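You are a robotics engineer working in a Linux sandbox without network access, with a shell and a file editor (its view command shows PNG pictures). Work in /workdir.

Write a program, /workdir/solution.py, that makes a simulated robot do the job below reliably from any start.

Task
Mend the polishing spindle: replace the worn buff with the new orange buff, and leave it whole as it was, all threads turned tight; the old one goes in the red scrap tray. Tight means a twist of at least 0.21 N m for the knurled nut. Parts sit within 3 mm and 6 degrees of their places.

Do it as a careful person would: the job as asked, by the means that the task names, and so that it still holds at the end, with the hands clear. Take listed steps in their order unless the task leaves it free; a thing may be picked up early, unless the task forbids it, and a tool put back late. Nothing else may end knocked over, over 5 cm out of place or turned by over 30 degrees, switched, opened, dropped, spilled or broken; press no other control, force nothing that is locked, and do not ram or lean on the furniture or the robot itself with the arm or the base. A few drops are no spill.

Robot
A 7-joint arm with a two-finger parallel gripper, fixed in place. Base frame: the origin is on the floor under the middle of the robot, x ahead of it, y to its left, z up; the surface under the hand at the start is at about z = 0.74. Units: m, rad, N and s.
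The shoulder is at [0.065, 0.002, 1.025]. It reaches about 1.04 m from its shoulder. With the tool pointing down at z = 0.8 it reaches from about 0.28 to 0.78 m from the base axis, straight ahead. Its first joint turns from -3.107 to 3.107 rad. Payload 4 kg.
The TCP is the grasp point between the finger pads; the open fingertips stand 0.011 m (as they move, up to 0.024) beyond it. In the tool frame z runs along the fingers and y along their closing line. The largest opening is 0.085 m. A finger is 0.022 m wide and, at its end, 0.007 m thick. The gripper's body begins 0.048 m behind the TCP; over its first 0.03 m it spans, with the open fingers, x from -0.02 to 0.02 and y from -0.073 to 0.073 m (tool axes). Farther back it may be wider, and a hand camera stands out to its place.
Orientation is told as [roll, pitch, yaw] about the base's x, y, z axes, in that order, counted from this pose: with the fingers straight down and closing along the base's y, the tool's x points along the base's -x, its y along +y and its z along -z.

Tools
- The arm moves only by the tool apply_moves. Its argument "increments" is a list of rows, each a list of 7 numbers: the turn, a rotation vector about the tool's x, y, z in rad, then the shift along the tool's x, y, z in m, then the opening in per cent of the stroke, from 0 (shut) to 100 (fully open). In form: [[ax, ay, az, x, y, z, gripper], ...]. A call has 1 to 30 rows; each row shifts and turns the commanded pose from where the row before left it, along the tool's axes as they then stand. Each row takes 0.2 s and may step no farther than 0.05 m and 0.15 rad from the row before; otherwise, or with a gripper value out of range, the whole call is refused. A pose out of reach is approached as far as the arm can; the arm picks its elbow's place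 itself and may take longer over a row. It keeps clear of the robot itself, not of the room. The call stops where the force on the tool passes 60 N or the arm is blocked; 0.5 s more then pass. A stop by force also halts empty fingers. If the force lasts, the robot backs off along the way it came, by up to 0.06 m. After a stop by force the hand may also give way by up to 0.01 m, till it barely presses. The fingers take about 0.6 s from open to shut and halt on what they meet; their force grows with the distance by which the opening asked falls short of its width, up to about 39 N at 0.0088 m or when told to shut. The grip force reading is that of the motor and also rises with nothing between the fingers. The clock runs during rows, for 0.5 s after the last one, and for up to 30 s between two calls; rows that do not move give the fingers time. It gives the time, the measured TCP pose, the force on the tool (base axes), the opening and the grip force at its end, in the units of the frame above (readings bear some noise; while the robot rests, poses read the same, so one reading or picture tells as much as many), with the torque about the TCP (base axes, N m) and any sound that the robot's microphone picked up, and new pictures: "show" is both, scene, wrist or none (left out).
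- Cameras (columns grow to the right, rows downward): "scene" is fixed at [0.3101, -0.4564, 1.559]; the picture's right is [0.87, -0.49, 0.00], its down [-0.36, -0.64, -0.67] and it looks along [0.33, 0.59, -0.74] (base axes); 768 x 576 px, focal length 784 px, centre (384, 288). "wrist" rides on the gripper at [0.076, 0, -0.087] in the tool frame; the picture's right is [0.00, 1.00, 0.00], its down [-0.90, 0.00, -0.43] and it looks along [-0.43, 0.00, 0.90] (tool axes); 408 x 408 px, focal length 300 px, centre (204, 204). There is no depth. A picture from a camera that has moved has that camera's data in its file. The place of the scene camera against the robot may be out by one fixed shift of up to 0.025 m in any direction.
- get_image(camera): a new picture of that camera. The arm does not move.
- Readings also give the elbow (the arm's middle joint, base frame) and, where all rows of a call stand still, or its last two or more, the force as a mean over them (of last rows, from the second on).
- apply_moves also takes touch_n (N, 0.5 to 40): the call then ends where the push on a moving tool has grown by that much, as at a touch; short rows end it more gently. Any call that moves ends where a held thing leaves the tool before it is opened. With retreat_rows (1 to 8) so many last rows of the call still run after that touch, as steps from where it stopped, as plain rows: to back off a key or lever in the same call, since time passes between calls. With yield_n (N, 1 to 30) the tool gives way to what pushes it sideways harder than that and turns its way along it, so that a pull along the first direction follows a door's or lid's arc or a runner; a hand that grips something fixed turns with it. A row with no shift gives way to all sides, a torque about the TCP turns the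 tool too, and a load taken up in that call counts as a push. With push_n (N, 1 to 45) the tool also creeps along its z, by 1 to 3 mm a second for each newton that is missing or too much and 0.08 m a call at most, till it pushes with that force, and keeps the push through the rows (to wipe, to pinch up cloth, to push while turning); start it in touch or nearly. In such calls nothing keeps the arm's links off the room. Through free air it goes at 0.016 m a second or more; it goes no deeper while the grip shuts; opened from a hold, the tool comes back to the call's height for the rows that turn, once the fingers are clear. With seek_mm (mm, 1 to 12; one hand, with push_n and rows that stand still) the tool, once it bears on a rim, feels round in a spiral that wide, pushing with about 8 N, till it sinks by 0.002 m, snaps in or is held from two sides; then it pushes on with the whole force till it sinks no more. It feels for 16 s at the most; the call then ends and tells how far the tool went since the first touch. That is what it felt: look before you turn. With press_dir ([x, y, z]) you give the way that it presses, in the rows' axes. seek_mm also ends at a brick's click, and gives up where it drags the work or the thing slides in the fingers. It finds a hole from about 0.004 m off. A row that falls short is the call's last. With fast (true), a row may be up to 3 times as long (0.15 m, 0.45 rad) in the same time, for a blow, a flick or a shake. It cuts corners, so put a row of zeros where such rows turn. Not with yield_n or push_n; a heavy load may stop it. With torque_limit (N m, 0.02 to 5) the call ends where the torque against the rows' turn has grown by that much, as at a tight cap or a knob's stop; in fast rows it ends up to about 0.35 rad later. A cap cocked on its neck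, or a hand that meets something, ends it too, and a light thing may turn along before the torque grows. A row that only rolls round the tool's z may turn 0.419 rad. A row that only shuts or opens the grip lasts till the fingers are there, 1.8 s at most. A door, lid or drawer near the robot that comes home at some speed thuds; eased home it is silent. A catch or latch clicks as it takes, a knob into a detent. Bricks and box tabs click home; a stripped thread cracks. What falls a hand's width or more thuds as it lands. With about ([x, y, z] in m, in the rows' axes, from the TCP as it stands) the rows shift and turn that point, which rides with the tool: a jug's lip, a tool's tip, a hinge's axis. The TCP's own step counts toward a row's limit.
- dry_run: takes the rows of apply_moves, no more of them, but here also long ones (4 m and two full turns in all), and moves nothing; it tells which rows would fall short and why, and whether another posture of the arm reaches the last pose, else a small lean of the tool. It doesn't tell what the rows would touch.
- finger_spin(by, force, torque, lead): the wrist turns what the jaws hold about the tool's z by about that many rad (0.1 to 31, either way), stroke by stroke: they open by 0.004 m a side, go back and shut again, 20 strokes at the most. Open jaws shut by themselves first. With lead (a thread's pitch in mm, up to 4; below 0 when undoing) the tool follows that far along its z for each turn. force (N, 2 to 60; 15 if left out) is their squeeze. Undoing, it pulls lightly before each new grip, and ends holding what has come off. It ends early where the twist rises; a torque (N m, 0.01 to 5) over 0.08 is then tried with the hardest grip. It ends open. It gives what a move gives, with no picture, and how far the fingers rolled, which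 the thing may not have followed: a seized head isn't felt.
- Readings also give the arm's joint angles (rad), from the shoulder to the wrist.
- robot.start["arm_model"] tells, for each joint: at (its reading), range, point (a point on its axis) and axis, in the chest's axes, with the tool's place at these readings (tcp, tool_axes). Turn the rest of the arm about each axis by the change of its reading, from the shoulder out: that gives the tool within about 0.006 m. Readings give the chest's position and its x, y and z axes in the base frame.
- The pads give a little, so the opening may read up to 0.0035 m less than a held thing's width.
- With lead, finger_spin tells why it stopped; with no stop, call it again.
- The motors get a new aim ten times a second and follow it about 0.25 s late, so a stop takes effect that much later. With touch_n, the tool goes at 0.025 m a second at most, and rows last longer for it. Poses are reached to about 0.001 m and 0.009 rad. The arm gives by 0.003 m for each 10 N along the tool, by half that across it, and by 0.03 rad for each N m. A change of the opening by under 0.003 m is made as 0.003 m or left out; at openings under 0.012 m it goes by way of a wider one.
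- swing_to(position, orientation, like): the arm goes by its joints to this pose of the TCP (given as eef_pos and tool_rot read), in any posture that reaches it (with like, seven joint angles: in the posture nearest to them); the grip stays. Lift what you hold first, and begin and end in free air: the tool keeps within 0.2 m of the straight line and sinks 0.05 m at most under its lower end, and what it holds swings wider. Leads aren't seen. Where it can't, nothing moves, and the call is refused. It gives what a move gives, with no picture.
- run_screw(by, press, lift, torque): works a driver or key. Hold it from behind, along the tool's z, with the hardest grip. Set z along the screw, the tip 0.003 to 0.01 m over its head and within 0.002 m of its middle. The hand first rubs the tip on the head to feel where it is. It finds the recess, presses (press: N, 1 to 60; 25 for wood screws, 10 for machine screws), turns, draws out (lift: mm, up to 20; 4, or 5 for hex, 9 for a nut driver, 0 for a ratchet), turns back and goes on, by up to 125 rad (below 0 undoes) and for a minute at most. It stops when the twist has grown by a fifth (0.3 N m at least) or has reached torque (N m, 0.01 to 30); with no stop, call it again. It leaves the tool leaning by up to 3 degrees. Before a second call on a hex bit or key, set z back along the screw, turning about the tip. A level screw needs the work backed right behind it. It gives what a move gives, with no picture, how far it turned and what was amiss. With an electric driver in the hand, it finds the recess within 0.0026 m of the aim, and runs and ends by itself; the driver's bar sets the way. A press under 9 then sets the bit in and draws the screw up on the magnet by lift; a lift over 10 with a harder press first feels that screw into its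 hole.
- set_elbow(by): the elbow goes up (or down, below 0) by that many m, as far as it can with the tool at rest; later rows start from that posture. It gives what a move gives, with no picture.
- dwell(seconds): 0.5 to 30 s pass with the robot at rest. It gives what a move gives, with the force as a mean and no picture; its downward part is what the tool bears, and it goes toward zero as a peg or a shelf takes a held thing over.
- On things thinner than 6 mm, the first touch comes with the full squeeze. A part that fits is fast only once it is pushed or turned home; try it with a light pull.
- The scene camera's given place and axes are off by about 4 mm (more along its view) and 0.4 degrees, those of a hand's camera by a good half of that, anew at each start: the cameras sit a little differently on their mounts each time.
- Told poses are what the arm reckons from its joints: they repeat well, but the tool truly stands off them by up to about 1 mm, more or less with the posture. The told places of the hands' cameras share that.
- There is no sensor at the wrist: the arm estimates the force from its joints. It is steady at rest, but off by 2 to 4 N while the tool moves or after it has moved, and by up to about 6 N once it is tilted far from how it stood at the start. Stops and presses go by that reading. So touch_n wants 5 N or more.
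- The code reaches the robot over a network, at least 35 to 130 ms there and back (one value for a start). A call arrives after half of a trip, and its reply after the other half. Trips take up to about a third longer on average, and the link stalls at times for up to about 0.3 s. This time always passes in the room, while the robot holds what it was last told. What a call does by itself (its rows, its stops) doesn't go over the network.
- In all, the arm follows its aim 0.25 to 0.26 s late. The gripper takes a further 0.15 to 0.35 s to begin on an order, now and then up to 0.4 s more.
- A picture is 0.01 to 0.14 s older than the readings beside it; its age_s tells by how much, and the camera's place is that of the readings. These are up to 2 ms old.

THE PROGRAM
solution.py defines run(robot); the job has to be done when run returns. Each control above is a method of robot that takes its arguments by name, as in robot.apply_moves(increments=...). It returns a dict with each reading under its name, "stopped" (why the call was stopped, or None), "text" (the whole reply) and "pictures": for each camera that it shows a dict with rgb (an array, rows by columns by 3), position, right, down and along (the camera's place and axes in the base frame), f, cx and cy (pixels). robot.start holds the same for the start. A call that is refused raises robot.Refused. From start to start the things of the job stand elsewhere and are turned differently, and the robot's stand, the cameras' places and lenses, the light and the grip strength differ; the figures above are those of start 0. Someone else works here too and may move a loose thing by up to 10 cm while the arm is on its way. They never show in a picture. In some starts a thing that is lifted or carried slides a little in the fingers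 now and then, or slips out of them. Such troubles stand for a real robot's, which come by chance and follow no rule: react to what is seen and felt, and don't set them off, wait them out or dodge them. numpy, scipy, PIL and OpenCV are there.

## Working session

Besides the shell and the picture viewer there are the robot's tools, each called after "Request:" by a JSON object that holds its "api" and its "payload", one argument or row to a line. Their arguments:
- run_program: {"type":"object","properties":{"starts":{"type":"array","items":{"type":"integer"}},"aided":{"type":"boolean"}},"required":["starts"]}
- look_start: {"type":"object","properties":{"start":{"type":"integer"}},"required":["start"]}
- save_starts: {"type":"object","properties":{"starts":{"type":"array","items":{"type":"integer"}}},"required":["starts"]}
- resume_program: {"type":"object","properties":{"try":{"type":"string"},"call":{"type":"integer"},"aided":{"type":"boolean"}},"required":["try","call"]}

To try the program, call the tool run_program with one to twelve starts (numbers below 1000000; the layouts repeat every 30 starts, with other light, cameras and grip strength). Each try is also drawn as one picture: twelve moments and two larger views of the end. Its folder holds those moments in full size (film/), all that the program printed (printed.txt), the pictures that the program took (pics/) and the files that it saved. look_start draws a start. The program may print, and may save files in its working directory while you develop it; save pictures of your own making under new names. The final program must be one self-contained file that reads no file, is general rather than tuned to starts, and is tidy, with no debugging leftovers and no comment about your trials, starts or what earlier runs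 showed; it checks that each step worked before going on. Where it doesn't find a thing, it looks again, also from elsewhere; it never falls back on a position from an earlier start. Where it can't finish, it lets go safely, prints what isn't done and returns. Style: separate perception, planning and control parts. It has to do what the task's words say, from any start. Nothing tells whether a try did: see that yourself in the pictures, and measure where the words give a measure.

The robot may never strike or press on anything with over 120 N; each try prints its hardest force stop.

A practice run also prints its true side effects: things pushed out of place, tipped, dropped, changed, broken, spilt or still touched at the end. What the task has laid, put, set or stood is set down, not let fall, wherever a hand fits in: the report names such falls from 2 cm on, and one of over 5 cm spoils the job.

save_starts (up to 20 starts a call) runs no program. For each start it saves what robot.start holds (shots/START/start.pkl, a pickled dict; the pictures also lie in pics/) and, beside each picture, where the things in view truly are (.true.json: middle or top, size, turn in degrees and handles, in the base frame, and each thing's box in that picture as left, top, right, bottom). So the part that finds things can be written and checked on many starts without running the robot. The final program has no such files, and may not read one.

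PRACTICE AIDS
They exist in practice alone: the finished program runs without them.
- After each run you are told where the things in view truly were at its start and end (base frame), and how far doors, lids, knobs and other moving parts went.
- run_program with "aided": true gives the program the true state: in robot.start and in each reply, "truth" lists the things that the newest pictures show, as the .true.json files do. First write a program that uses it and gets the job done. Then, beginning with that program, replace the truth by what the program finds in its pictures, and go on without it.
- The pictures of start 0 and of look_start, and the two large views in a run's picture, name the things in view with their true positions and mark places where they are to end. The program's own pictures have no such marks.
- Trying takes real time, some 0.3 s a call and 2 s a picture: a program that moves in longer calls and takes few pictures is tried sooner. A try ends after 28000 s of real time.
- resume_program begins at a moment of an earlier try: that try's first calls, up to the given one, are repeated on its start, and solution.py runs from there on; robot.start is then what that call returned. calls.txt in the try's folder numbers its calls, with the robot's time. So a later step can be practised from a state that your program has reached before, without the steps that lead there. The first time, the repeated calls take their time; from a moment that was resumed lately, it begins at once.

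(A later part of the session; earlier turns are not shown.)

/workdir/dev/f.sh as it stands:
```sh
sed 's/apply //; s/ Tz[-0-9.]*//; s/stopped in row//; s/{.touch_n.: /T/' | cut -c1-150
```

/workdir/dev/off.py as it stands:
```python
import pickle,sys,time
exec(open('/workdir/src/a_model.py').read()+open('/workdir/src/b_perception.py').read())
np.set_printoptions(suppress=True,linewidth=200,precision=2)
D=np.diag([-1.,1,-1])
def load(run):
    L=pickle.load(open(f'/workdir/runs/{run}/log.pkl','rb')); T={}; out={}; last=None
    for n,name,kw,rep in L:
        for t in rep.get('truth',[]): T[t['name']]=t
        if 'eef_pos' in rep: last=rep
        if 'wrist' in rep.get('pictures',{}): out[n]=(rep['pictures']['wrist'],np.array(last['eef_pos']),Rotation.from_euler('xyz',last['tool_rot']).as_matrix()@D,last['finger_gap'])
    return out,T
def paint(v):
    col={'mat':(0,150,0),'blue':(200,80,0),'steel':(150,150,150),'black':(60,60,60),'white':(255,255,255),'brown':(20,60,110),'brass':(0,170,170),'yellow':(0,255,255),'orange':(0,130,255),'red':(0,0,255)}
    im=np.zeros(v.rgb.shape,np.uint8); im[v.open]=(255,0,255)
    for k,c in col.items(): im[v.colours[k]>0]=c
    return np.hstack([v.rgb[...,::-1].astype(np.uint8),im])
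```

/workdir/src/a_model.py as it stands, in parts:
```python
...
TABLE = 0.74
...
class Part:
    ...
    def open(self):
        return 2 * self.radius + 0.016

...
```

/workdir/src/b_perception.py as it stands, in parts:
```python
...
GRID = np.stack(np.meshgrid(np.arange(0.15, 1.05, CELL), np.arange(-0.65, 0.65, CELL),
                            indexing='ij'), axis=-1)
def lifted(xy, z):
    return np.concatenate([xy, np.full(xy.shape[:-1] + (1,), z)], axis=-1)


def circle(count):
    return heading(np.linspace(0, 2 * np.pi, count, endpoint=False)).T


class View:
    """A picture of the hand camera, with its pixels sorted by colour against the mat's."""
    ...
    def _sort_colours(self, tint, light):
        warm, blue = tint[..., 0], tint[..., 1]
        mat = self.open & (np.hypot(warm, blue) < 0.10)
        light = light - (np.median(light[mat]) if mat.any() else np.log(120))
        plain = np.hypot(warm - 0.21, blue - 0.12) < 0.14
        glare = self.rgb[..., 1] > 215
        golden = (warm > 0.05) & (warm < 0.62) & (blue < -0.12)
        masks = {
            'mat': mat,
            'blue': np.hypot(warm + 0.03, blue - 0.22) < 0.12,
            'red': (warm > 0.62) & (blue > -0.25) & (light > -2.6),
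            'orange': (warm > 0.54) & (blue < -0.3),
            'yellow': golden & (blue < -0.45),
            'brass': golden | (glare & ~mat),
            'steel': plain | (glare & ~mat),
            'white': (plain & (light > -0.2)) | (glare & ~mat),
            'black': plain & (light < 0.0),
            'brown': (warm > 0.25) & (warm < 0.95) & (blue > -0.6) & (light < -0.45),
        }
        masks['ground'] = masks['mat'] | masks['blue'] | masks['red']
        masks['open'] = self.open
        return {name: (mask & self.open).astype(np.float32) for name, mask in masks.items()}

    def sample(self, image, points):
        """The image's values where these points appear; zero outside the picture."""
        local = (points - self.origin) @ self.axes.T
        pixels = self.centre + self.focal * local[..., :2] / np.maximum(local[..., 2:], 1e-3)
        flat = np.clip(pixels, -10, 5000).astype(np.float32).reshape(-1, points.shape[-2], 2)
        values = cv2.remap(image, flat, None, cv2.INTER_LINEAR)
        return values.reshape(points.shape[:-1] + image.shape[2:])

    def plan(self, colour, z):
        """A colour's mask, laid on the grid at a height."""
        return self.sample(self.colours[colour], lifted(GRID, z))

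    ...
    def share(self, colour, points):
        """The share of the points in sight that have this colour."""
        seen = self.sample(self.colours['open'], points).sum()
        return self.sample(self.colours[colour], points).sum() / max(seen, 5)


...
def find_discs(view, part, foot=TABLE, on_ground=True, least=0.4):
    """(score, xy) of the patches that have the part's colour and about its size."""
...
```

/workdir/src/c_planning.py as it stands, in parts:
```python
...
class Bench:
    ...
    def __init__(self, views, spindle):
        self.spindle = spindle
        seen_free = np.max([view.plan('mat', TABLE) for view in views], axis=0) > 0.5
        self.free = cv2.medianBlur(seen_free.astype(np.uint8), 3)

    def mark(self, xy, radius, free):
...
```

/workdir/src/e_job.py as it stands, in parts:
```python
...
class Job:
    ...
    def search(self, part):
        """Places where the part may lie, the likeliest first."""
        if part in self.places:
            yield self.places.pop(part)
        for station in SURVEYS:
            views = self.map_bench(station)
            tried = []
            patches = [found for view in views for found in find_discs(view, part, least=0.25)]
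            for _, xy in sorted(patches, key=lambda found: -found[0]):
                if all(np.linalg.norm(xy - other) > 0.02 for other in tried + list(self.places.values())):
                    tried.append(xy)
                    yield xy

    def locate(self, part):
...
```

```bash
cd /workdir && sed -n '100,116p;738,832p' runs/034_start28/trace.txt | sh dev/f.sh; echo; sed -n '194,226p;439,494p' runs/034_start28/trace.txt | sh dev/f.sh
```

```text
#92 t174 n1  p[0.5956, 0.1103, 0.9147] F[0.0, 0.5, 0.7] g46.4/0.0 knurle[0.595, 0.11, 0.895] t0
#93 t178 n10  p[0.5945, 0.1119, 0.9175] F[0.6, 0.7, 0.4] g46.4/0.1 knurle[0.595, 0.11, 0.895] t0
#94 t178 n1  p[0.595, 0.1119, 0.914] F[0.1, 0.3, 0.4] g46.4/0.1 knurle[0.595, 0.11, 0.895] t0
#95 t180 n1  p[0.5962, 0.1118, 0.9146] F[3.1, 0.3, 0.9] g29.6/37.6 knurle[0.595, 0.11, 0.895] t0
#96 t181 n3  p[0.5962, 0.1118, 0.9146] F[4.9, 0.2, -6.1] g29.6/38.3 knurle[0.595, 0.11, 0.895] t0
#97 t185 n14  p[0.5963, 0.1098, 0.9204] F[2.1, -2.7, -0.7] g29.6/38.0 knurle[0.595, 0.111, 0.901] t0
#98 t188 n10  p[0.5958, 0.1109, 0.9651] F[1.3, -0.5, -1.6] g29.6/37.7 knurle[0.595, 0.112, 0.946] t0
#99 t190 n5  p[0.596, 0.111, 0.9654] F[-0.4, 0.4, 0.2] g29.6/37.5 knurle[0.597, 0.111, 0.946] t0
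<< unscrew_nut True
>> park knurled nut
>> set_down knurled nut [0.446 0.182] 0.0
#100 t192 n8  p[0.4454, 0.1818, 0.9647] F[-0.2, 0.8, -1.1] g29.1/37.7 knurle[0.445, 0.18, 0.945] t0
#101 t194 n7  p[0.4466, 0.1813, 0.7946] F[-0.1, 0.9, 0.1] g29.1/38.0 knurle[0.446, 0.18, 0.775] t0
#102 t196 n8 T6} p[0.4461, 0.1819, 0.7652] F[0.6, 0.1, 2.7] g29.1/37.9 knurle[0.446, 0.18, 0.746] t0
>> let_go knurled nut
#103 t197 n1  p[0.4458, 0.1818, 0.7641] F[-0.1, 1.1, 0.6] g46.4/0.0 knurle[0.446, 0.18, 0.746] t0
#104 t200 n10  p[0.4451, 0.1821, 0.9638] F[-0.3, 0.4, 0.1] g46.4/0.1 knurle[0.446, 0.18, 0.746] t0
>> put_on knurled nut
>> take_from_bench knurled nut
>> locate knurled nut
#568 t803 n5  p[0.4409, 0.1868, 0.964] F[1.1, -0.5, -0.7] g45.6/0.0 knurle[0.446, 0.18, 0.746] t0
#569 t804 n4  p[0.4413, 0.1867, 0.8267] F[1.7, 0.2, 1.5] g45.6/0.1 knurle[0.446, 0.18, 0.746] t0
   fit r15.0 z0.752 at [0.4451 0.182 ] moved [-0.9  0. ] r15.37 s0.99
   fit r15.0 z0.752 at [0.4451 0.182 ] moved [-0.9  0. ] r15.37 s0.99
#571 t806 n1  p[0.4406, 0.1859, 0.7971] F[2.2, -0.5, 0.5] g45.6/0.1 knurle[0.446, 0.18, 0.746] t0
   fit r15.0 z0.752 at [0.4453 0.1823] moved [-2.7 -1.7] r15.41 s0.94
   fit r15.0 z0.752 at [0.4453 0.1823] moved [-2.7 -1.7] r15.41 s0.94
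>> map_bench (0.5, 1.16, 0.55)
#573 t808 n9  p[0.4411, 0.1862, 1.0441] F[0.5, -1.4, -0.1] g85.3/0.0 knurle[0.446, 0.18, 0.746] t0
#574 t813 swing n0  p[0.4606, 0.1944, 1.1598] F[0.8, 0.5, 0.2] g85.3/0.1 knurle[0.446, 0.18, 0.746] t0
#576 t816 swing n0  p[0.4997, -0.0004, 1.1603] F[1.3, 0.1, -0.4] g85.3/0.1 knurle[0.446, 0.18, 0.746] t0
#578 t819 swing n0  p[0.4602, -0.1949, 1.1598] F[0.2, 0.4, -0.6] g85.3/0.1 knurle[0.446, 0.18, 0.746] t0
>> take_posture
#580 t821 swing n0  p[0.6002, 0.0005, 1.0796] F[0.0, -0.3, -0.5] g85.3/0.1 knurle[0.446, 0.18, 0.746] t0
#581 t824 n7  p[0.444, 0.1852, 0.965] F[2.0, 0.3, -0.1] g46.4/0.0 knurle[0.446, 0.18, 0.746] t0
#582 t826 n4  p[0.4439, 0.1847, 0.8268] F[1.3, -0.7, 0.9] g46.4/0.1 knurle[0.446, 0.18, 0.746] t0
   fit r15.0 z0.752 at [0.4455 0.1824] moved [-0.5  0.4] r15.32 s0.99
   fit r15.0 z0.752 at [0.4455 0.1824] moved [-0.5  0.4] r15.32 s0.99
#584 t827 n1  p[0.4412, 0.1874, 0.7971] F[1.9, 0.0, 0.4] g46.4/0.0 knurle[0.446, 0.18, 0.746] t0
   fit r15.0 z0.752 at [0.4453 0.182 ] moved [-2.7 -2. ] r15.30 s0.96
   fit r15.0 z0.752 at [0.4453 0.182 ] moved [-2.7 -2. ] r15.30 s0.96
#586 t828 n5  p[0.441, 0.1875, 0.9644] F[1.4, 0.2, -0.8] g46.4/0.0 knurle[0.446, 0.18, 0.746] t0
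#587 t830 n7  p[0.6553, 0.35, 0.9632] F[2.1, -0.8, -0.9] g46.4/0.1 knurle[0.446, 0.18, 0.746] t0
#588 t832 n4  p[0.6554, 0.3508, 0.8264] F[0.6, -0.8, -1.3] g46.4/0.0 knurle[0.446, 0.18, 0.746] t0
#590 t834 n4  p[0.6556, 0.3513, 0.9638] F[0.6, -0.6, -1.5] g46.4/0.0 knurle[0.446, 0.18, 0.746] t0
#591 t837 n10  p[0.818, 0.496, 0.964] F[1.5, 1.8, 0.0] g46.4/0.1 knurle[0.446, 0.18, 0.746] t0
#592 t838 n4  p[0.8182, 0.4966, 0.8266] F[2.1, 0.6, 0.1] g46.4/0.1 knurle[0.446, 0.18, 0.746] t0
   fit r15.0 z0.752 at [0.8089 0.5026] moved [-5.1  4.6] r14.15 s0.16
   fit r15.0 z0.752 at [0.8089 0.5026] moved [-5.1  4.6] r14.15 s0.16
#594 t840 n4  p[0.8185, 0.4967, 0.9641] F[2.1, 1.0, -0.1] g46.4/0.2 knurle[0.446, 0.18, 0.746] t0
#595 t846 n25  p[0.5669, -0.4307, 0.9674] F[-0.1, -0.6, 0.8] g46.4/0.1 knurle[0.446, 0.18, 0.746] t0
#596 t848 n4  p[0.5693, -0.4321, 0.829] F[0.9, 0.0, 0.7] g46.4/0.0 knurle[0.446, 0.18, 0.746] t0
#598 t850 n4  p[0.5697, -0.4311, 0.9642] F[0.2, 0.0, 0.8] g46.4/0.0 knurle[0.446, 0.18, 0.746] t0
#599 t854 n15  p[0.618, 0.0295, 0.9836] F[-0.7, -0.5, 0.6] g46.4/0.0 knurle[0.446, 0.18, 0.746] t0
#600 t858 n12  p[0.6948, 0.4908, 0.9663] F[1.0, 1.8, 0.1] g46.4/0.1 knurle[0.446, 0.18, 0.746] t0
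#601 t860 n4  p[0.6944, 0.4923, 0.827] F[1.5, 1.4, 0.5] g46.4/0.1 knurle[0.446, 0.18, 0.746] t0
   fit r15.0 z0.752 at [0.6741 0.5036] moved [-3.9  3.6] r15.40 s0.16
   fit r15.0 z0.752 at [0.6741 0.5036] moved [-3.9  3.6] r15.40 s0.16
   fit r15.0 z0.752 at [0.7116 0.5036] moved [3.6 3.6] r15.10 s0.21
   fit r15.0 z0.752 at [0.7116 0.5036] moved [3.6 3.6] r15.10 s0.21
#603 t862 n4  p[0.6938, 0.4926, 0.963] F[0.7, 2.0, -0.4] g46.4/0.0 knurle[0.446, 0.18, 0.746] t0
#604 t862 n1  p[0.6658, 0.4912, 0.9643] F[0.9, 2.2, 0.0] g46.4/0.1 knurle[0.446, 0.18, 0.746] t0
#605 t864 n4  p[0.6659, 0.492, 0.8276] F[1.0, 2.6, 1.3] g46.4/0.0 knurle[0.446, 0.18, 0.746] t0
   fit r15.0 z0.752 at [0.6482 0.5029] moved [-1.8  2.9] r14.94 s0.23
   fit r15.0 z0.752 at [0.6482 0.5029] moved [-1.8  2.9] r14.94 s0.23
   fit r15.0 z0.752 at [0.684 0.501] moved [ 2. -1.] r13.25 s0.33
   fit r15.0 z0.752 at [0.684 0.501] moved [ 2. -1.] r13.25 s0.33
#607 t866 n4  p[0.6673, 0.4918, 0.9637] F[0.4, 1.9, 0.1] g46.4/0.1 knurle[0.446, 0.18, 0.746] t0
#608 t869 n12  p[0.6165, 0.0585, 0.985] F[-0.7, 1.8, -1.2] g46.4/0.0 knurle[0.446, 0.18, 0.746] t0
#609 t873 n14  p[0.5914, -0.3715, 0.9648] F[1.5, 0.5, -0.9] g46.4/0.2 knurle[0.446, 0.18, 0.746] t0
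#610 t874 n4  p[0.5908, -0.3724, 0.8278] F[0.3, 0.0, 0.5] g46.4/0.1 knurle[0.446, 0.18, 0.746] t0
   fit r15.0 z0.752 at [ 0.573  -0.3574] moved [-3.   2.6] r14.34 s0.19
   fit r15.0 z0.752 at [ 0.573  -0.3574] moved [-3.   2.6] r14.34 s0.19
>> map_bench (0.6, 1.08, 0.6)
#612 t877 n8  p[0.5909, -0.372, 1.0449] F[0.4, -0.1, -0.3] g85.3/0.1 knurle[0.446, 0.18, 0.746] t0
#613 t882 swing n0  p[0.5531, 0.2337, 1.0801] F[1.3, 1.1, -0.8] g85.3/0.0 knurle[0.446, 0.18, 0.746] t0
#615 t885 swing n0  p[0.6001, 0.0008, 1.0798] F[1.3, -0.4, -0.8] g85.3/0.1 knurle[0.446, 0.18, 0.746] t0
#617 t889 swing n0  p[0.5531, -0.2329, 1.0802] F[2.1, -0.7, -1.5] g85.3/0.1 knurle[0.446, 0.18, 0.746] t0
>> take_posture
#619 t892 swing n0  p[0.6002, 0.0008, 1.0804] F[1.1, -0.1, -0.2] g85.3/0.0 knurle[0.446, 0.18, 0.746] t0
#620 t895 n7  p[0.4397, 0.1874, 0.9642] F[1.9, -1.6, 0.3] g46.4/0.1 knurle[0.446, 0.18, 0.746] t0
#621 t896 n4  p[0.439, 0.1869, 0.8267] F[0.8, -1.1, 1.0] g46.4/0.0 knurle[0.446, 0.18, 0.746] t0
   fit r15.0 z0.752 at [0.4454 0.1824] moved [-0.6 -3.6] r15.37 s0.99
   fit r15.0 z0.752 at [0.4454 0.1824] moved [-0.6 -3.6] r15.37 s0.99
#623 t898 n4  p[0.4394, 0.1868, 0.9641] F[1.4, -0.7, 0.2] g46.4/0.1 knurle[0.446, 0.18, 0.746] t0
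#624 t902 n16  p[0.5665, -0.4354, 0.9631] F[-0.2, -1.0, 0.1] g46.4/0.1 knurle[0.446, 0.18, 0.746] t0
#625 t904 n4  p[0.5659, -0.4353, 0.8262] F[1.1, -0.3, -0.1] g46.4/0.2 knurle[0.446, 0.18, 0.746] t0
#627 t906 n4  p[0.5658, -0.4359, 0.9635] F[0.8, -0.1, -0.1] g46.4/0.0 knurle[0.446, 0.18, 0.746] t0
#628 t910 n15  p[0.6185, 0.027, 0.9831] F[-0.4, 0.9, 0.2] g46.4/0.0 knurle[0.446, 0.18, 0.746] t0
#629 t913 n12  p[0.6919, 0.4893, 0.9649] F[1.2, 2.0, 0.7] g46.4/0.0 knurle[0.446, 0.18, 0.746] t0
#630 t914 n4  p[0.6922, 0.4896, 0.8277] F[0.2, 1.7, 0.5] g46.4/0.1 knurle[0.446, 0.18, 0.746] t0
   fit r15.0 z0.752 at [0.672  0.5022] moved [-4.   4.2] r15.19 s0.19
   fit r15.0 z0.752 at [0.672  0.5022] moved [-4.   4.2] r15.19 s0.19
   fit r15.0 z0.752 at [0.7085 0.5012] moved [2.5 1.2] r14.23 s0.22
   fit r15.0 z0.752 at [0.7085 0.5012] moved [2.5 1.2] r14.23 s0.22
>> map_bench (0.42, 1.1, 0.3)
#632 t917 n8  p[0.6917, 0.4908, 1.0457] F[1.4, 1.5, -0.4] g85.3/0.1 knurle[0.446, 0.18, 0.746] t0
#633 t922 swing n0  p[0.3874, 0.1632, 1.0997] F[0.7, 0.3, -0.1] g85.3/0.0 knurle[0.446, 0.18, 0.746] t0
#635 t924 swing n0  p[0.4204, -0.0005, 1.1002] F[0.7, 0.0, 0.2] g85.3/0.1 knurle[0.446, 0.18, 0.746] t0
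#637 t926 swing n0  p[0.3869, -0.1641, 1.0998] F[0.9, 0.7, -0.8] g85.3/0.1 knurle[0.446, 0.18, 0.746] t0
>> take_posture
#639 t929 swing n0  p[0.6002, -0.0001, 1.0797] F[-0.4, -0.5, 1.6] g85.3/0.1 knurle[0.446, 0.18, 0.746] t0
#640 t932 n7  p[0.4427, 0.188, 0.9637] F[0.5, -0.6, -0.3] g46.4/0.1 knurle[0.446, 0.18, 0.746] t0
#641 t933 n4  p[0.4426, 0.1887, 0.8267] F[1.2, -0.3, 1.2] g46.4/0.0 knurle[0.446, 0.18, 0.746] t0
   fit r15.0 z0.752 at [0.4455 0.1822] moved [-0.5  0.2] r15.33 s0.98
   fit r15.0 z0.752 at [0.4455 0.1822] moved [-0.5  0.2] r15.33 s0.98
#643 t934 n1  p[0.4409, 0.187, 0.797] F[0.6, -0.8, 0.4] g46.4/0.0 knurle[0.446, 0.18, 0.746] t0
   fit r15.0 z0.752 at [0.4451 0.1819] moved [-0.9 -0.1] r15.36 s0.93
   fit r15.0 z0.752 at [0.4451 0.1819] moved [-0.9 -0.1] r15.36 s0.93
<< locate (array([0.4451, 0.1819]), None)
>> pick knurled nut [0.4451 0.1819] 
#645 t935 n1  p[0.44, 0.1869, 0.7869] F[1.4, -0.6, 0.3] g46.4/0.0 knurle[0.446, 0.18, 0.746] t0

>> grip_on_rod white buff 0.852
#158 t275 n5  p[0.5932, 0.1152, 0.964] F[-0.1, -0.3, 0.3] g68.8/0.2 white [0.466, 0.246, 0.758] t24
>> feel_rod
#159 t276 n3  p[0.5929, 0.118, 0.9058] F[0.9, 1.5, 0.6] g68.8/0.1 white [0.466, 0.246, 0.758] t24
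#160 t278 n1  p[0.5916, 0.1178, 0.9055] F[-1.0, 0.9, 0.5] g9.6/38.1 white [0.466, 0.246, 0.758] t24
#161 t280 n1  p[0.5925, 0.1184, 0.9056] F[1.3, 0.4, 0.5] g67.7/0.1 white [0.466, 0.246, 0.758] t24
#162 t280 n1  p[0.5899, 0.1166, 0.9057] F[1.4, 0.3, 0.3] g67.7/0.1 white [0.466, 0.246, 0.758] t24
#163 t282 n1  p[0.5916, 0.1176, 0.9057] F[4.8, 1.5, -0.2] g9.6/37.7 white [0.466, 0.246, 0.758] t24
#164 t284 n1  p[0.5915, 0.1175, 0.9056] F[1.6, 0.0, -0.2] g68.4/0.1 white [0.466, 0.246, 0.758] t24
#165 t285 n5 T9} p[0.5904, 0.1147, 0.8873] F[1.6, -1.3, -0.3] g68.4/0.1 white [0.466, 0.246, 0.758] t24
#166 t286 n2 T9} p[0.592, 0.1158, 0.882] F[0.8, -1.7, 0.3] g68.4/0.2 white [0.466, 0.246, 0.758] t24
#167 t287 n2 T9} p[0.5929, 0.1149, 0.8761] F[1.4, -1.4, 0.0] g68.4/0.0 white [0.466, 0.246, 0.758] t24
#168 t288 n2 T9} p[0.5928, 0.1148, 0.8699] F[1.5, -1.2, -0.6] g68.4/0.0 white [0.466, 0.246, 0.758] t24
#169 t289 n1  p[0.5929, 0.1148, 0.8699] F[1.5, -1.2, -0.5] g47.2/0.0 white [0.466, 0.246, 0.758] t24
#170 t290 n1  p[0.5929, 0.1148, 0.8699] F[1.6, -1.2, -0.6] g47.2/0.0 white [0.466, 0.246, 0.758] t24
#171 t291 n1  p[0.5929, 0.1148, 0.8699] F[1.6, -1.1, -0.7] g68.4/0.1 white [0.466, 0.246, 0.758] t24
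#172 t292 n1  p[0.5929, 0.1148, 0.8699] F[1.6, -1.2, -0.6] g47.2/0.1 white [0.466, 0.246, 0.758] t24
#173 t293 n1  p[0.5929, 0.1148, 0.8699] F[1.5, -1.2, -0.5] g47.2/0.1 white [0.466, 0.246, 0.758] t24
#174 t294 n1  p[0.5929, 0.1148, 0.8699] F[1.6, -1.2, -0.6] g68.4/0.0 white [0.466, 0.246, 0.758] t24
#175 t295 n1  p[0.5929, 0.1148, 0.8699] F[1.4, -1.3, -0.6] g47.2/0.1 white [0.466, 0.246, 0.758] t24
#176 t296 n1  p[0.5929, 0.1148, 0.8699] F[1.5, -1.3, -0.6] g47.2/0.2 white [0.466, 0.246, 0.758] t24
#177 t297 n1  p[0.5929, 0.1148, 0.8699] F[1.6, -1.4, -0.5] g68.4/0.0 white [0.466, 0.246, 0.758] t24
#178 t298 n1  p[0.5929, 0.1148, 0.8699] F[1.5, -1.3, -0.6] g47.2/0.1 white [0.466, 0.246, 0.758] t24
#179 t299 n1  p[0.5929, 0.1148, 0.8699] F[1.5, -1.1, -0.7] g47.2/0.0 white [0.466, 0.246, 0.758] t24
#180 t300 n1  p[0.5929, 0.1148, 0.8699] F[1.4, -1.2, -0.6] g68.4/0.0 white [0.466, 0.246, 0.758] t24
#181 t302 n1  p[0.5929, 0.1148, 0.8699] F[1.6, -1.2, -0.7] g47.2/0.1 white [0.466, 0.246, 0.758] t24
#182 t302 n1  p[0.5929, 0.1148, 0.8699] F[1.6, -1.2, -0.5] g47.2/0.1 white [0.466, 0.246, 0.758] t24
#183 t304 n1  p[0.5929, 0.1148, 0.8699] F[1.6, -1.2, -0.6] g68.4/0.0 white [0.466, 0.246, 0.758] t24
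#184 t305 n1  p[0.5929, 0.1148, 0.8699] F[1.5, -1.3, -0.5] g47.2/0.1 white [0.466, 0.246, 0.758] t24
#185 t306 n1  p[0.5929, 0.1148, 0.8699] F[1.5, -1.2, -0.5] g47.2/0.0 white [0.466, 0.246, 0.758] t24
#186 t307 n1  p[0.5929, 0.1148, 0.8699] F[1.5, -1.3, -0.7] g68.4/0.1 white [0.466, 0.246, 0.758] t24
<< grip_on_rod False
>> map_bench
>> thread_on lower spacer 0.808
#344 t539 n7  p[0.4014, 0.0693, 0.9649] F[1.3, -1.7, -0.6] g25.2/37.8 black [0.461, 0.109, 0.747] t0
#345 t541 n8  p[0.5925, 0.1156, 0.9634] F[1.8, -0.7, -1.2] g25.2/37.7 black [0.461, 0.109, 0.747] t0
#346 t542 n1  p[0.5911, 0.117, 0.9489] F[1.5, -0.5, -0.5] g25.2/37.9 black [0.461, 0.109, 0.747] t0
>> place_in_hand lower spacer
   fit r13.0 z0.936 at [0.5944 0.1114] moved [-0.4  0.1] r13.32 s0.71
<< place_in_hand [0.5944 0.1114]
#348 t543 n1  p[0.5924, 0.1165, 0.9438] F[1.1, 0.0, -0.4] g25.2/37.9 black [0.596, 0.11, 0.923] t0
#349 t544 n2 T9} p[0.5928, 0.1164, 0.9378] F[1.1, 0.7, 0.0] g25.2/37.6 black [0.596, 0.109, 0.917] t0
#350 t545 n2 T9} p[0.5921, 0.1174, 0.932] F[1.1, 0.4, -0.4] g25.2/37.7 black [0.596, 0.11, 0.911] t0
#351 t546 n3 T7} p[0.5921, 0.117, 0.9236] F[1.2, -0.5, -0.5] g25.2/38.3 black [0.595, 0.11, 0.903] t0
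#352 t547 n3 T7} p[0.5921, 0.1168, 0.9158] F[1.5, 0.0, 0.0] g25.2/37.3 black [0.595, 0.11, 0.895] t0
#353 t549 n4 T9} p[0.5921, 0.1169, 0.9044] F[0.0, 0.5, 0.2] g25.2/37.9 black [0.596, 0.11, 0.884] t0
#354 t550 n4 T9} p[0.592, 0.1167, 0.9044] F[2.0, -0.5, -1.1] g25.2/37.5  3: TOUCH; the commanded pose now lies on the row's line, as far along as the 
#355 t551 n4 T20} p[0.5923, 0.1169, 0.9163] F[-0.1, -0.8, -2.4] g25.2/37.8 black [0.596, 0.11, 0.895] t0
#356 t553 n4 T20} p[0.592, 0.1173, 0.9284] F[1.1, -0.6, -1.2] g25.2/37.4 black [0.596, 0.11, 0.908] t0
#357 t554 n4 T20} p[0.5927, 0.1172, 0.9408] F[2.0, 0.4, -0.8] g25.2/38.0 black [0.596, 0.11, 0.92] t0
#358 t555 n3 T20} p[0.5924, 0.117, 0.9485] F[2.0, -0.3, -0.8] g25.2/38.5 black [0.596, 0.11, 0.928] t0
>> place_in_hand lower spacer
   fit r13.0 z0.935 at [0.5955 0.1118] moved [-0.5  0.5] r12.95 s0.75
<< place_in_hand [0.5955 0.1118]
#360 t556 n1  p[0.5925, 0.1173, 0.9433] F[2.1, -0.2, -0.5] g25.2/37.9 black [0.596, 0.11, 0.922] t0
#361 t557 n2 T9} p[0.5934, 0.1165, 0.9375] F[2.0, -0.6, -0.3] g25.2/38.1 black [0.597, 0.109, 0.917] t0
#362 t558 n2 T9} p[0.5922, 0.1168, 0.9311] F[1.6, -0.4, 0.1] g25.2/37.9 black [0.596, 0.11, 0.91] t0
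#363 t559 n3 T7} p[0.5924, 0.1167, 0.93] F[0.8, -0.3, 0.0] g25.2/37.7  3: TOUCH; the commanded pose now lies on the row's line, as far along as the to
#364 t560 n4 T20} p[0.5923, 0.1162, 0.9419] F[0.7, -0.4, -0.6] g25.2/38.0 black [0.596, 0.109, 0.921] t0
#365 t561 n2 T20} p[0.5925, 0.1164, 0.9493] F[1.1, -0.1, -0.3] g25.2/38.2 black [0.596, 0.109, 0.928] t0
>> place_in_hand lower spacer
   fit r13.0 z0.936 at [0.5958 0.1112] moved [-0.4  0.5] r12.95 s0.76
<< place_in_hand [0.5958 0.1112]
#367 t562 n1  p[0.5933, 0.1158, 0.9431] F[0.9, 0.2, 0.7] g25.2/37.8 black [0.597, 0.109, 0.922] t0
#368 t563 n2 T9} p[0.5936, 0.116, 0.9367] F[1.1, -0.1, 0.8] g25.2/37.8 black [0.597, 0.109, 0.916] t0
#369 t564 n2 T9} p[0.5932, 0.1166, 0.9319] F[1.4, -0.7, 0.2] g25.2/37.6 black [0.597, 0.109, 0.911] t0
#370 t566 n3 T7} p[0.5931, 0.1171, 0.9303] F[0.8, 0.0, 0.4] g25.2/37.8  3: TOUCH; the commanded pose now lies on the row's line, as far along as the t
#371 t567 n4 T20} p[0.5933, 0.1161, 0.9421] F[0.6, -0.2, -0.2] g25.2/37.4 black [0.597, 0.109, 0.921] t0
#372 t568 n2 T20} p[0.5932, 0.116, 0.9498] F[0.7, -0.8, -0.5] g25.2/37.3 black [0.597, 0.109, 0.929] t0
>> place_in_hand lower spacer
   fit r13.0 z0.937 at [0.5964 0.111 ] moved [-0.5  0.7] r12.99 s0.80
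<< place_in_hand [0.5964 0.111 ]
#374 t569 n1  p[0.5918, 0.1157, 0.9431] F[1.0, -0.7, 0.0] g25.2/37.6 black [0.595, 0.109, 0.922] t0
#375 t570 n2 T9} p[0.5915, 0.1163, 0.9367] F[1.0, -0.7, -0.4] g25.2/38.1 black [0.595, 0.109, 0.916] t0
#376 t571 n2 T9} p[0.5916, 0.1158, 0.9315] F[0.9, -0.4, -0.5] g25.2/37.8 black [0.595, 0.109, 0.91] t0
#377 t572 n3 T7} p[0.5915, 0.1166, 0.9233] F[0.9, 1.0, 0.2] g25.2/37.5 black [0.595, 0.109, 0.902] t0
#378 t573 n3 T7} p[0.5913, 0.1165, 0.9153] F[1.4, 1.5, 0.4] g25.2/37.8 black [0.595, 0.11, 0.894] t0
#379 t574 n4 T9} p[0.5914, 0.1165, 0.9044] F[2.4, 2.2, 2.2] g25.2/37.5 black [0.595, 0.109, 0.883] t1
#380 t576 n4 T9} p[0.5916, 0.1166, 0.8915] F[0.1, 2.7, 1.5] g25.2/38.2 black [0.595, 0.11, 0.871] t0
#381 t577 n4 T9} p[0.5915, 0.1167, 0.8803] F[0.9, 2.7, 1.4] g25.2/37.3 black [0.595, 0.11, 0.859] t1
#382 t578 n4 T9} p[0.5915, 0.1167, 0.8682] F[0.2, 2.7, 1.5] g25.2/38.3 black [0.595, 0.11, 0.847] t1
#383 t580 n4 T9} p[0.5916, 0.1167, 0.8561] F[1.1, 2.9, 0.6] g25.2/37.7 black [0.595, 0.11, 0.835] t1
#384 t581 n4 T9} p[0.5916, 0.1166, 0.8444] F[2.6, 3.5, 0.9] g25.2/38.0 black [0.595, 0.11, 0.824] t1
#385 t582 n3 T9} p[0.5914, 0.1168, 0.8354] F[2.1, 3.9, 3.6] g25.2/37.6 black [0.595, 0.11, 0.815] t1
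#386 t583 n1 T9} p[0.5913, 0.1169, 0.8349] F[1.9, 3.7, 4.0] g25.2/38.0 black [0.595, 0.11, 0.814] t1
>> let_go lower spacer
#387 t585 n1  p[0.5913, 0.1164, 0.8354] F[1.4, 0.1, -0.1] g42.3/0.0 black [0.595, 0.11, 0.815] t0
#388 t587 n7  p[0.5909, 0.117, 0.9646] F[1.2, -0.8, 0.2] g42.3/0.1 black [0.595, 0.11, 0.815] t0
>> put_on yellow buff
```

```bash
cd /workdir && cat > dev/o5.py <<'E'
exec(open('/workdir/dev/off.py').read())
P,T=load('034_start28'); tint=View(*P[min(P)],np.zeros(3)).mat_tint
ims=[]
for k in (570,572):
    v=View(*P[k],np.zeros(3),tint); ims.append(paint(v)[130:330].reshape(200,2,408,3)[:,:,104:304].reshape(200,400,3))
    pts=lifted(np.array([.4453,.1823])+0.72*.015*circle(40),TABLE+.012)
    rgb=v.sample(v.rgb,pts); logs=np.log(rgb+4); t=logs[:,[0,2]]-logs[:,[1]]-v.mat_tint
    print(v.share('brass',pts),rgb.mean(0),t.mean(0),t.min(0),t.max(0),v.mat_tint)
cv2.imwrite('/workdir/dev/v.png',cv2.resize(np.vstack(ims),None,fx=2.2,fy=2.2,interpolation=cv2.INTER_NEAREST))
E
python3 dev/o5.py
```

```text
0.85769045 [254.34 243.66 168.61] [ 0.1  -0.08] [ 0.08 -0.18] [0.12 0.06] [-0.06 -0.29]
0.69055176 [253.95 244.72 179.49] [ 0.09 -0.02] [ 0.08 -0.18] [0.13 0.08] [-0.06 -0.29]
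```

View /workdir/dev/v.png

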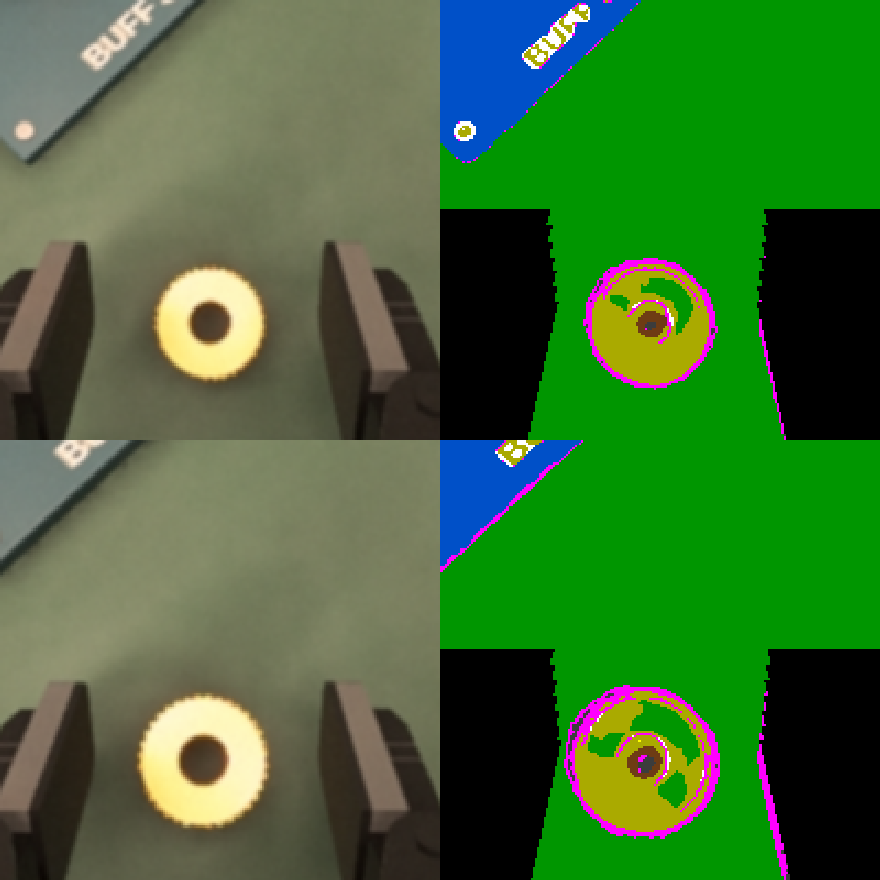

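```bash
cd /workdir && cat > dev/o7.py <<'E'
exec(open('/workdir/dev/off.py').read())
import glob
for d in sorted(glob.glob('/workdir/runs/02[5689]_start*')+glob.glob('/workdir/runs/034_*')):
    run=d.split('/')[-1]; P,T=load(run); tint=None; med=[]; hi=[]; fr=[]; rel=[]
    for k in sorted(P)[::3]:
        v=View(*P[k],np.zeros(3),tint); tint=v.mat_tint; m=v.colours['mat']>0; G=v.rgb[...,1]
        med.append(np.median(G[m])); hi.append(np.percentile(G[m],98)); fr.append((G[m]>215).mean()); rel.append(np.log(hi[-1]/med[-1]))
    print(run,'tint',tint,'median G %d..%d'%(min(med),max(med)),'p98 max %d'%max(hi),'rel %.2f'%max(rel),'frac>215 %.3f'%max(fr))
E
python3 dev/o7.py
```

```text
025_start1 tint [-0.18 -0.21] median G 116..137 p98 max 154 rel 0.18 frac>215 0.000
025_start2 tint [-0.16 -0.16] median G 127..145 p98 max 157 rel 0.14 frac>215 0.000
025_start3 tint [-0.21 -0.17] median G 94..125 p98 max 145 rel 0.17 frac>215 0.000
025_start4 tint [-0.22 -0.15] median G 112..131 p98 max 146 rel 0.16 frac>215 0.000
026_start4 tint [-0.23 -0.15] median G 111..131 p98 max 146 rel 0.16 frac>215 0.000
026_start5 tint [-0.11 -0.26] median G 92..111 p98 max 123 rel 0.15 frac>215 0.000
026_start6 tint [-0.12 -0.23] median G 101..132 p98 max 151 rel 0.17 frac>215 0.000
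026_start7 tint [-0.17 -0.19] median G 106..120 p98 max 139 rel 0.19 frac>215 0.000
026_start8 tint [-0.15 -0.23] median G 102..121 p98 max 135 rel 0.16 frac>215 0.000
026_start9 tint [-0.17 -0.2 ] median G 116..145 p98 max 168 rel 0.18 frac>215 0.000
028_start10 tint [-0.12 -0.24] median G 105..136 p98 max 153 rel 0.22 frac>215 0.000
028_start11 tint [-0.22 -0.15] median G 117..145 p98 max 156 rel 0.15 frac>215 0.000
028_start12 tint [-0.15 -0.19] median G 131..158 p98 max 175 rel 0.15 frac>215 0.000
028_start13 tint [-0.16 -0.2 ] median G 127..144 p98 max 160 rel 0.15 frac>215 0.000
028_start14 tint [-0.15 -0.22] median G 113..133 p98 max 156 rel 0.18 frac>215 0.000
028_start15 tint [-0.21 -0.2 ] median G 112..135 p98 max 146 rel 0.13 frac>215 0.000
028_start16 tint [-0.2  -0.16] median G 101..126 p98 max 144 rel 0.18 frac>215 0.000
028_start17 tint [-0.15 -0.23] median G 90..116 p98 max 133 rel 0.18 frac>215 0.000
028_start18 tint [-0.22 -0.21] median G 99..118 p98 max 139 rel 0.22 frac>215 0.000
028_start5 tint [-0.11 -0.25] median G 92..117 p98 max 131 rel 0.15 frac>215 0.000
029_start10 tint [-0.12 -0.24] median G 104..136 p98 max 153 rel 0.21 frac>215 0.000
029_start12 tint [-0.15 -0.19] median G 137..159 p98 max 183 rel 0.15 frac>215 0.000
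029_start13 tint [-0.16 -0.21] median G 112..144 p98 max 161 rel 0.15 frac>215 0.000
029_start17 tint [-0.16 -0.23] median G 92..116 p98 max 133 rel 0.17 frac>215 0.000
029_start19 tint [-0.21 -0.17] median G 110..137 p98 max 160 rel 0.19 frac>215 0.000
029_start20 tint [-0.16 -0.2 ] median G 100..126 p98 max 138 rel 0.18 frac>215 0.000
029_start21 tint [-0.16 -0.23] median G 106..117 p98 max 124 rel 0.13 frac>215 0.000
029_start22 tint [-0.19 -0.21] median G 120..140 p98 max 162 rel 0.18 frac>215 0.000
029_start23 tint [-0.15 -0.18] median G 113..125 p98 max 143 rel 0.17 frac>215 0.000
029_start24 tint [-0.2  -0.17] median G 105..127 p98 max 140 rel 0.16 frac>215 0.000
034_start12 tint [-0.16 -0.2 ] median G 131..158 p98 max 182 rel 0.15 frac>215 0.000
034_start21 tint [-0.15 -0.22] median G 98..117 p98 max 126 rel 0.13 frac>215 0.000
034_start25 tint [-0.19 -0.18] median G 129..150 p98 max 163 rel 0.15 frac>215 0.000
034_start26 tint [-0.11 -0.24] median G 99..127 p98 max 142 rel 0.20 frac>215 0.000
034_start27 tint [-0.15 -0.17] median G 98..119 p98 max 138 rel 0.16 frac>215 0.000
numpy/_core/fromnumeric.py:3860: RuntimeWarning: Mean of empty slice.
  return _methods._mean(a, axis=axis, dtype=dtype,
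numpy/_core/_methods.py:144: RuntimeWarning: invalid value encountered in divide
  ret = ret.dtype.type(ret / rcount)
Traceback (most recent call last):
  File "/workdir/dev/o7.py", line 7, in <module>
    med.append(np.median(G[m])); hi.append(np.percentile(G[m],98)); fr.append((G[m]>215).mean()); rel.append(np.log(hi[-1]/med[-1]))
                                           ~~~~~~~~~~~~~^^^^^^^^^
IndexError: index -1 is out of bounds for axis 0 with size 0
```

```bash
cd /workdir && python3 - <<'E'
p='src/b_perception.py'; s=open(p).read()
s=s.replace('''        mat = self.open & (np.hypot(warm, blue) < 0.10)
''','''        glare = self.rgb[..., 1] > 215
        mat = self.open & ~glare & (np.hypot(warm, blue) < 0.10)
''').replace('''        glare = self.rgb[..., 1] > 215
        golden''','''        golden''').replace("(glare & ~mat)","glare")
open(p,'w').write(s)
E
cat > dev/o5.py <<'E'
exec(open('/workdir/dev/off.py').read())
P,T=load('034_start28'); tint=None; ims=[]
for k in sorted(P):
    v=View(*P[k],np.zeros(3),tint); tint=v.mat_tint; f=v.colours['mat'].sum()/v.open.sum()
    if f<0.4: print(k,P[k][1],tint,round(f,2)); ims.append(cv2.resize(paint(v),None,fx=.6,fy=.6))
ims+= [0*ims[0]]*(len(ims)%2)
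cv2.imwrite('/workdir/dev/v.png',np.vstack([np.hstack(ims[i:i+2]) for i in range(0,min(len(ims),8),2)]))
E
python3 dev/o5.py
```

```text
8 [ 0.46 -0.19  1.16] [-0.05 -0.28] 0.31
193 [ 0.46 -0.2   1.16] [-0.05 -0.28] 0.31
445 [ 0.46 -0.19  1.16] [-0.05 -0.28] 0.31
511 [ 0.46 -0.2   1.16] [-0.05 -0.28] 0.31
579 [ 0.46 -0.19  1.16] [-0.05 -0.28] 0.31
593 [0.82 0.5  0.83] [-0.06 -0.29] 0.25
597 [ 0.57 -0.43  0.83] [-0.06 -0.29] 0.0
602 [0.69 0.49 0.83] [-0.04 -0.28] 0.12
606 [0.67 0.49 0.83] [-0.04 -0.28] 0.12
611 [ 0.59 -0.37  0.83] [-0.04 -0.28] 0.0
618 [ 0.55 -0.23  1.08] [-0.05 -0.28] 0.33
626 [ 0.57 -0.44  0.83] [-0.06 -0.29] 0.0
631 [0.69 0.49 0.83] [-0.04 -0.28] 0.12
638 [ 0.39 -0.16  1.1 ] [-0.05 -0.28] 0.39
```

View /workdir/dev/v.png

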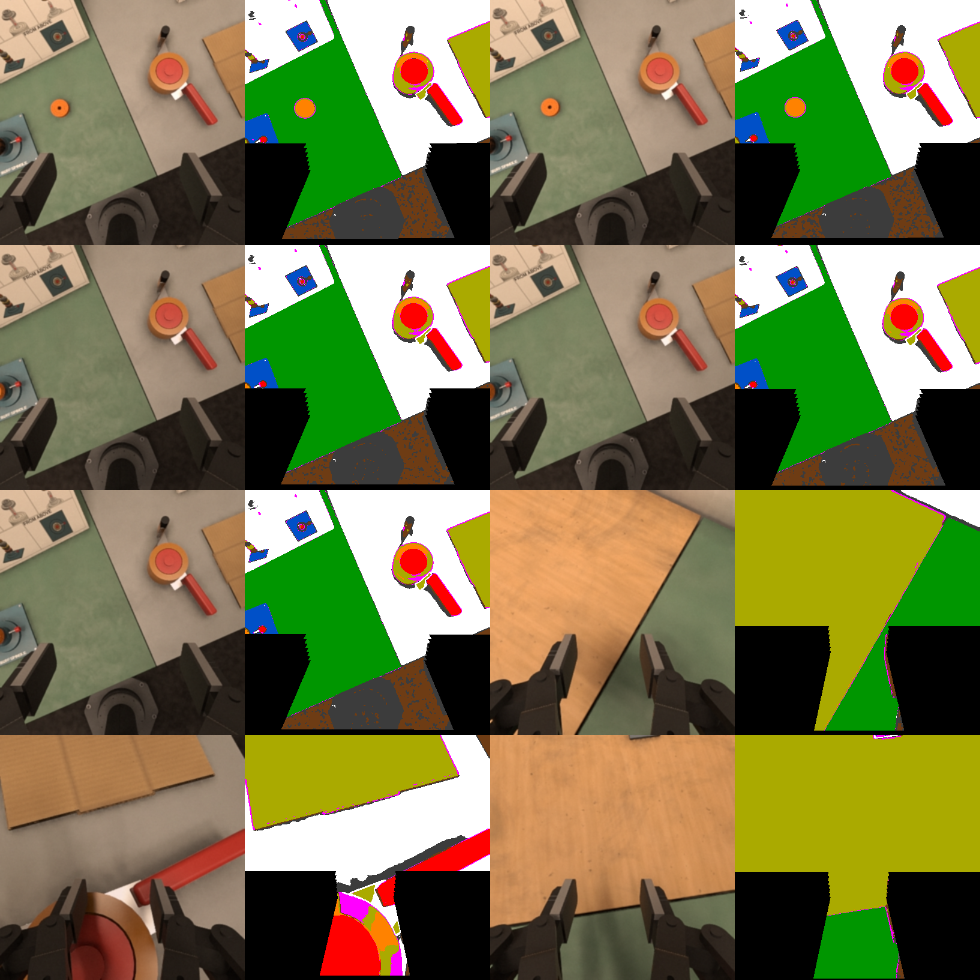

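```bash
cd /workdir && python3 - <<'E'
p='src/c_planning.py'; s=open(p).read()
s=s.replace('''        seen_free = np.max([view.plan('mat', TABLE) for view in views], axis=0) > 0.5
        self.free = cv2.medianBlur(seen_free.astype(np.uint8), 3)
''','''        mat, self.ground = (np.max([view.plan(colour, TABLE) for view in views], axis=0) > 0.5
                            for colour in ('mat', 'ground'))
        self.free = cv2.medianBlur(mat.astype(np.uint8), 3)

    def surrounds(self, xy):
        """Whether a place lies well within the mat, clear of the things that stand beside it."""
        distance = np.linalg.norm(GRID - xy, axis=-1)
        return self.ground[(distance > 0.03) & (distance < 0.1)].mean() > 0.65
''')
open(p,'w').write(s)
p='src/e_job.py'; s=open(p).read()
s=s.replace('''            tried = []
            patches = [found for view in views for found in find_discs(view, part, least=0.25)]
            for _, xy in sorted(patches, key=lambda found: -found[0]):
                if all(np.linalg.norm(xy - other) > 0.02 for other in tried + list(self.places.values())):
                    tried.append(xy)
                    yield xy
''','''            known = list(self.places.values())
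            patches = [found for view in views for found in find_discs(view, part, least=0.25)]
            for _, xy in sorted(patches, key=lambda found: -found[0]):
                if self.bench.surrounds(xy) and all(np.linalg.norm(xy - at) > 0.02 for at in known):
                    known.append(xy)
                    yield xy
''')
open(p,'w').write(s)
E
cat > dev/thr.py <<'E'
import re,glob,sys,collections
R=collections.defaultdict(list)
for d in sorted(sum([glob.glob(f'/workdir/runs/{a}_start*') for a in sys.argv[1:]],[])):
    t=open(d+'/trace.txt').read()
    for m in re.finditer(r'>> thread_on (.*?) [0-9.]+\n(.*?)>> (let_go|recover|press_cap)',t,re.S):
        b=m[2]; n=len(re.findall(r"'touch_n': 20\}[^\n]*\n>> place",b))+1
        R[m[1]].append(n if m[3]!='recover' else -n)
        if n>1: print(d.split('/')[-1],m[1],n,m[3])
for k,v in R.items(): print(k,collections.Counter(v))
E
python3 dev/thr.py 028 029 034
```

```text
028_start11 yellow buff -1.2 2 recover
029_start12 lower spacer -1.2 2 let_go
029_start20 lower spacer -1.2 2 let_go
029_start22 lower spacer -1.2 2 let_go
034_start28 lower spacer 4 let_go
new buff -1.2 Counter({1: 9, -1: 1})
new buff 1.2 Counter({1: 9})
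lower spacer -1.2 Counter({1: 14, 2: 3})
yellow buff -1.2 Counter({1: 15, -1: 4, -2: 1})
upper spacer -1.2 Counter({1: 15, -1: 2})
white buff -1.2 Counter({1: 14, -1: 1})
steel flange -1.2 Counter({1: 14})
knurled nut -1.2 Counter({1: 14})
tip cap -1.2 Counter({1: 14})
white buff 1.2 Counter({1: 1})
yellow buff 1.2 Counter({1: 1})
new buff Counter({1: 7})
lower spacer Counter({1: 6, 4: 1})
yellow buff Counter({1: 7, -1: 1})
upper spacer Counter({1: 7})
white buff Counter({1: 7})
steel flange Counter({1: 7})
knurled nut Counter({1: 7})
tip cap Counter({1: 6})
```

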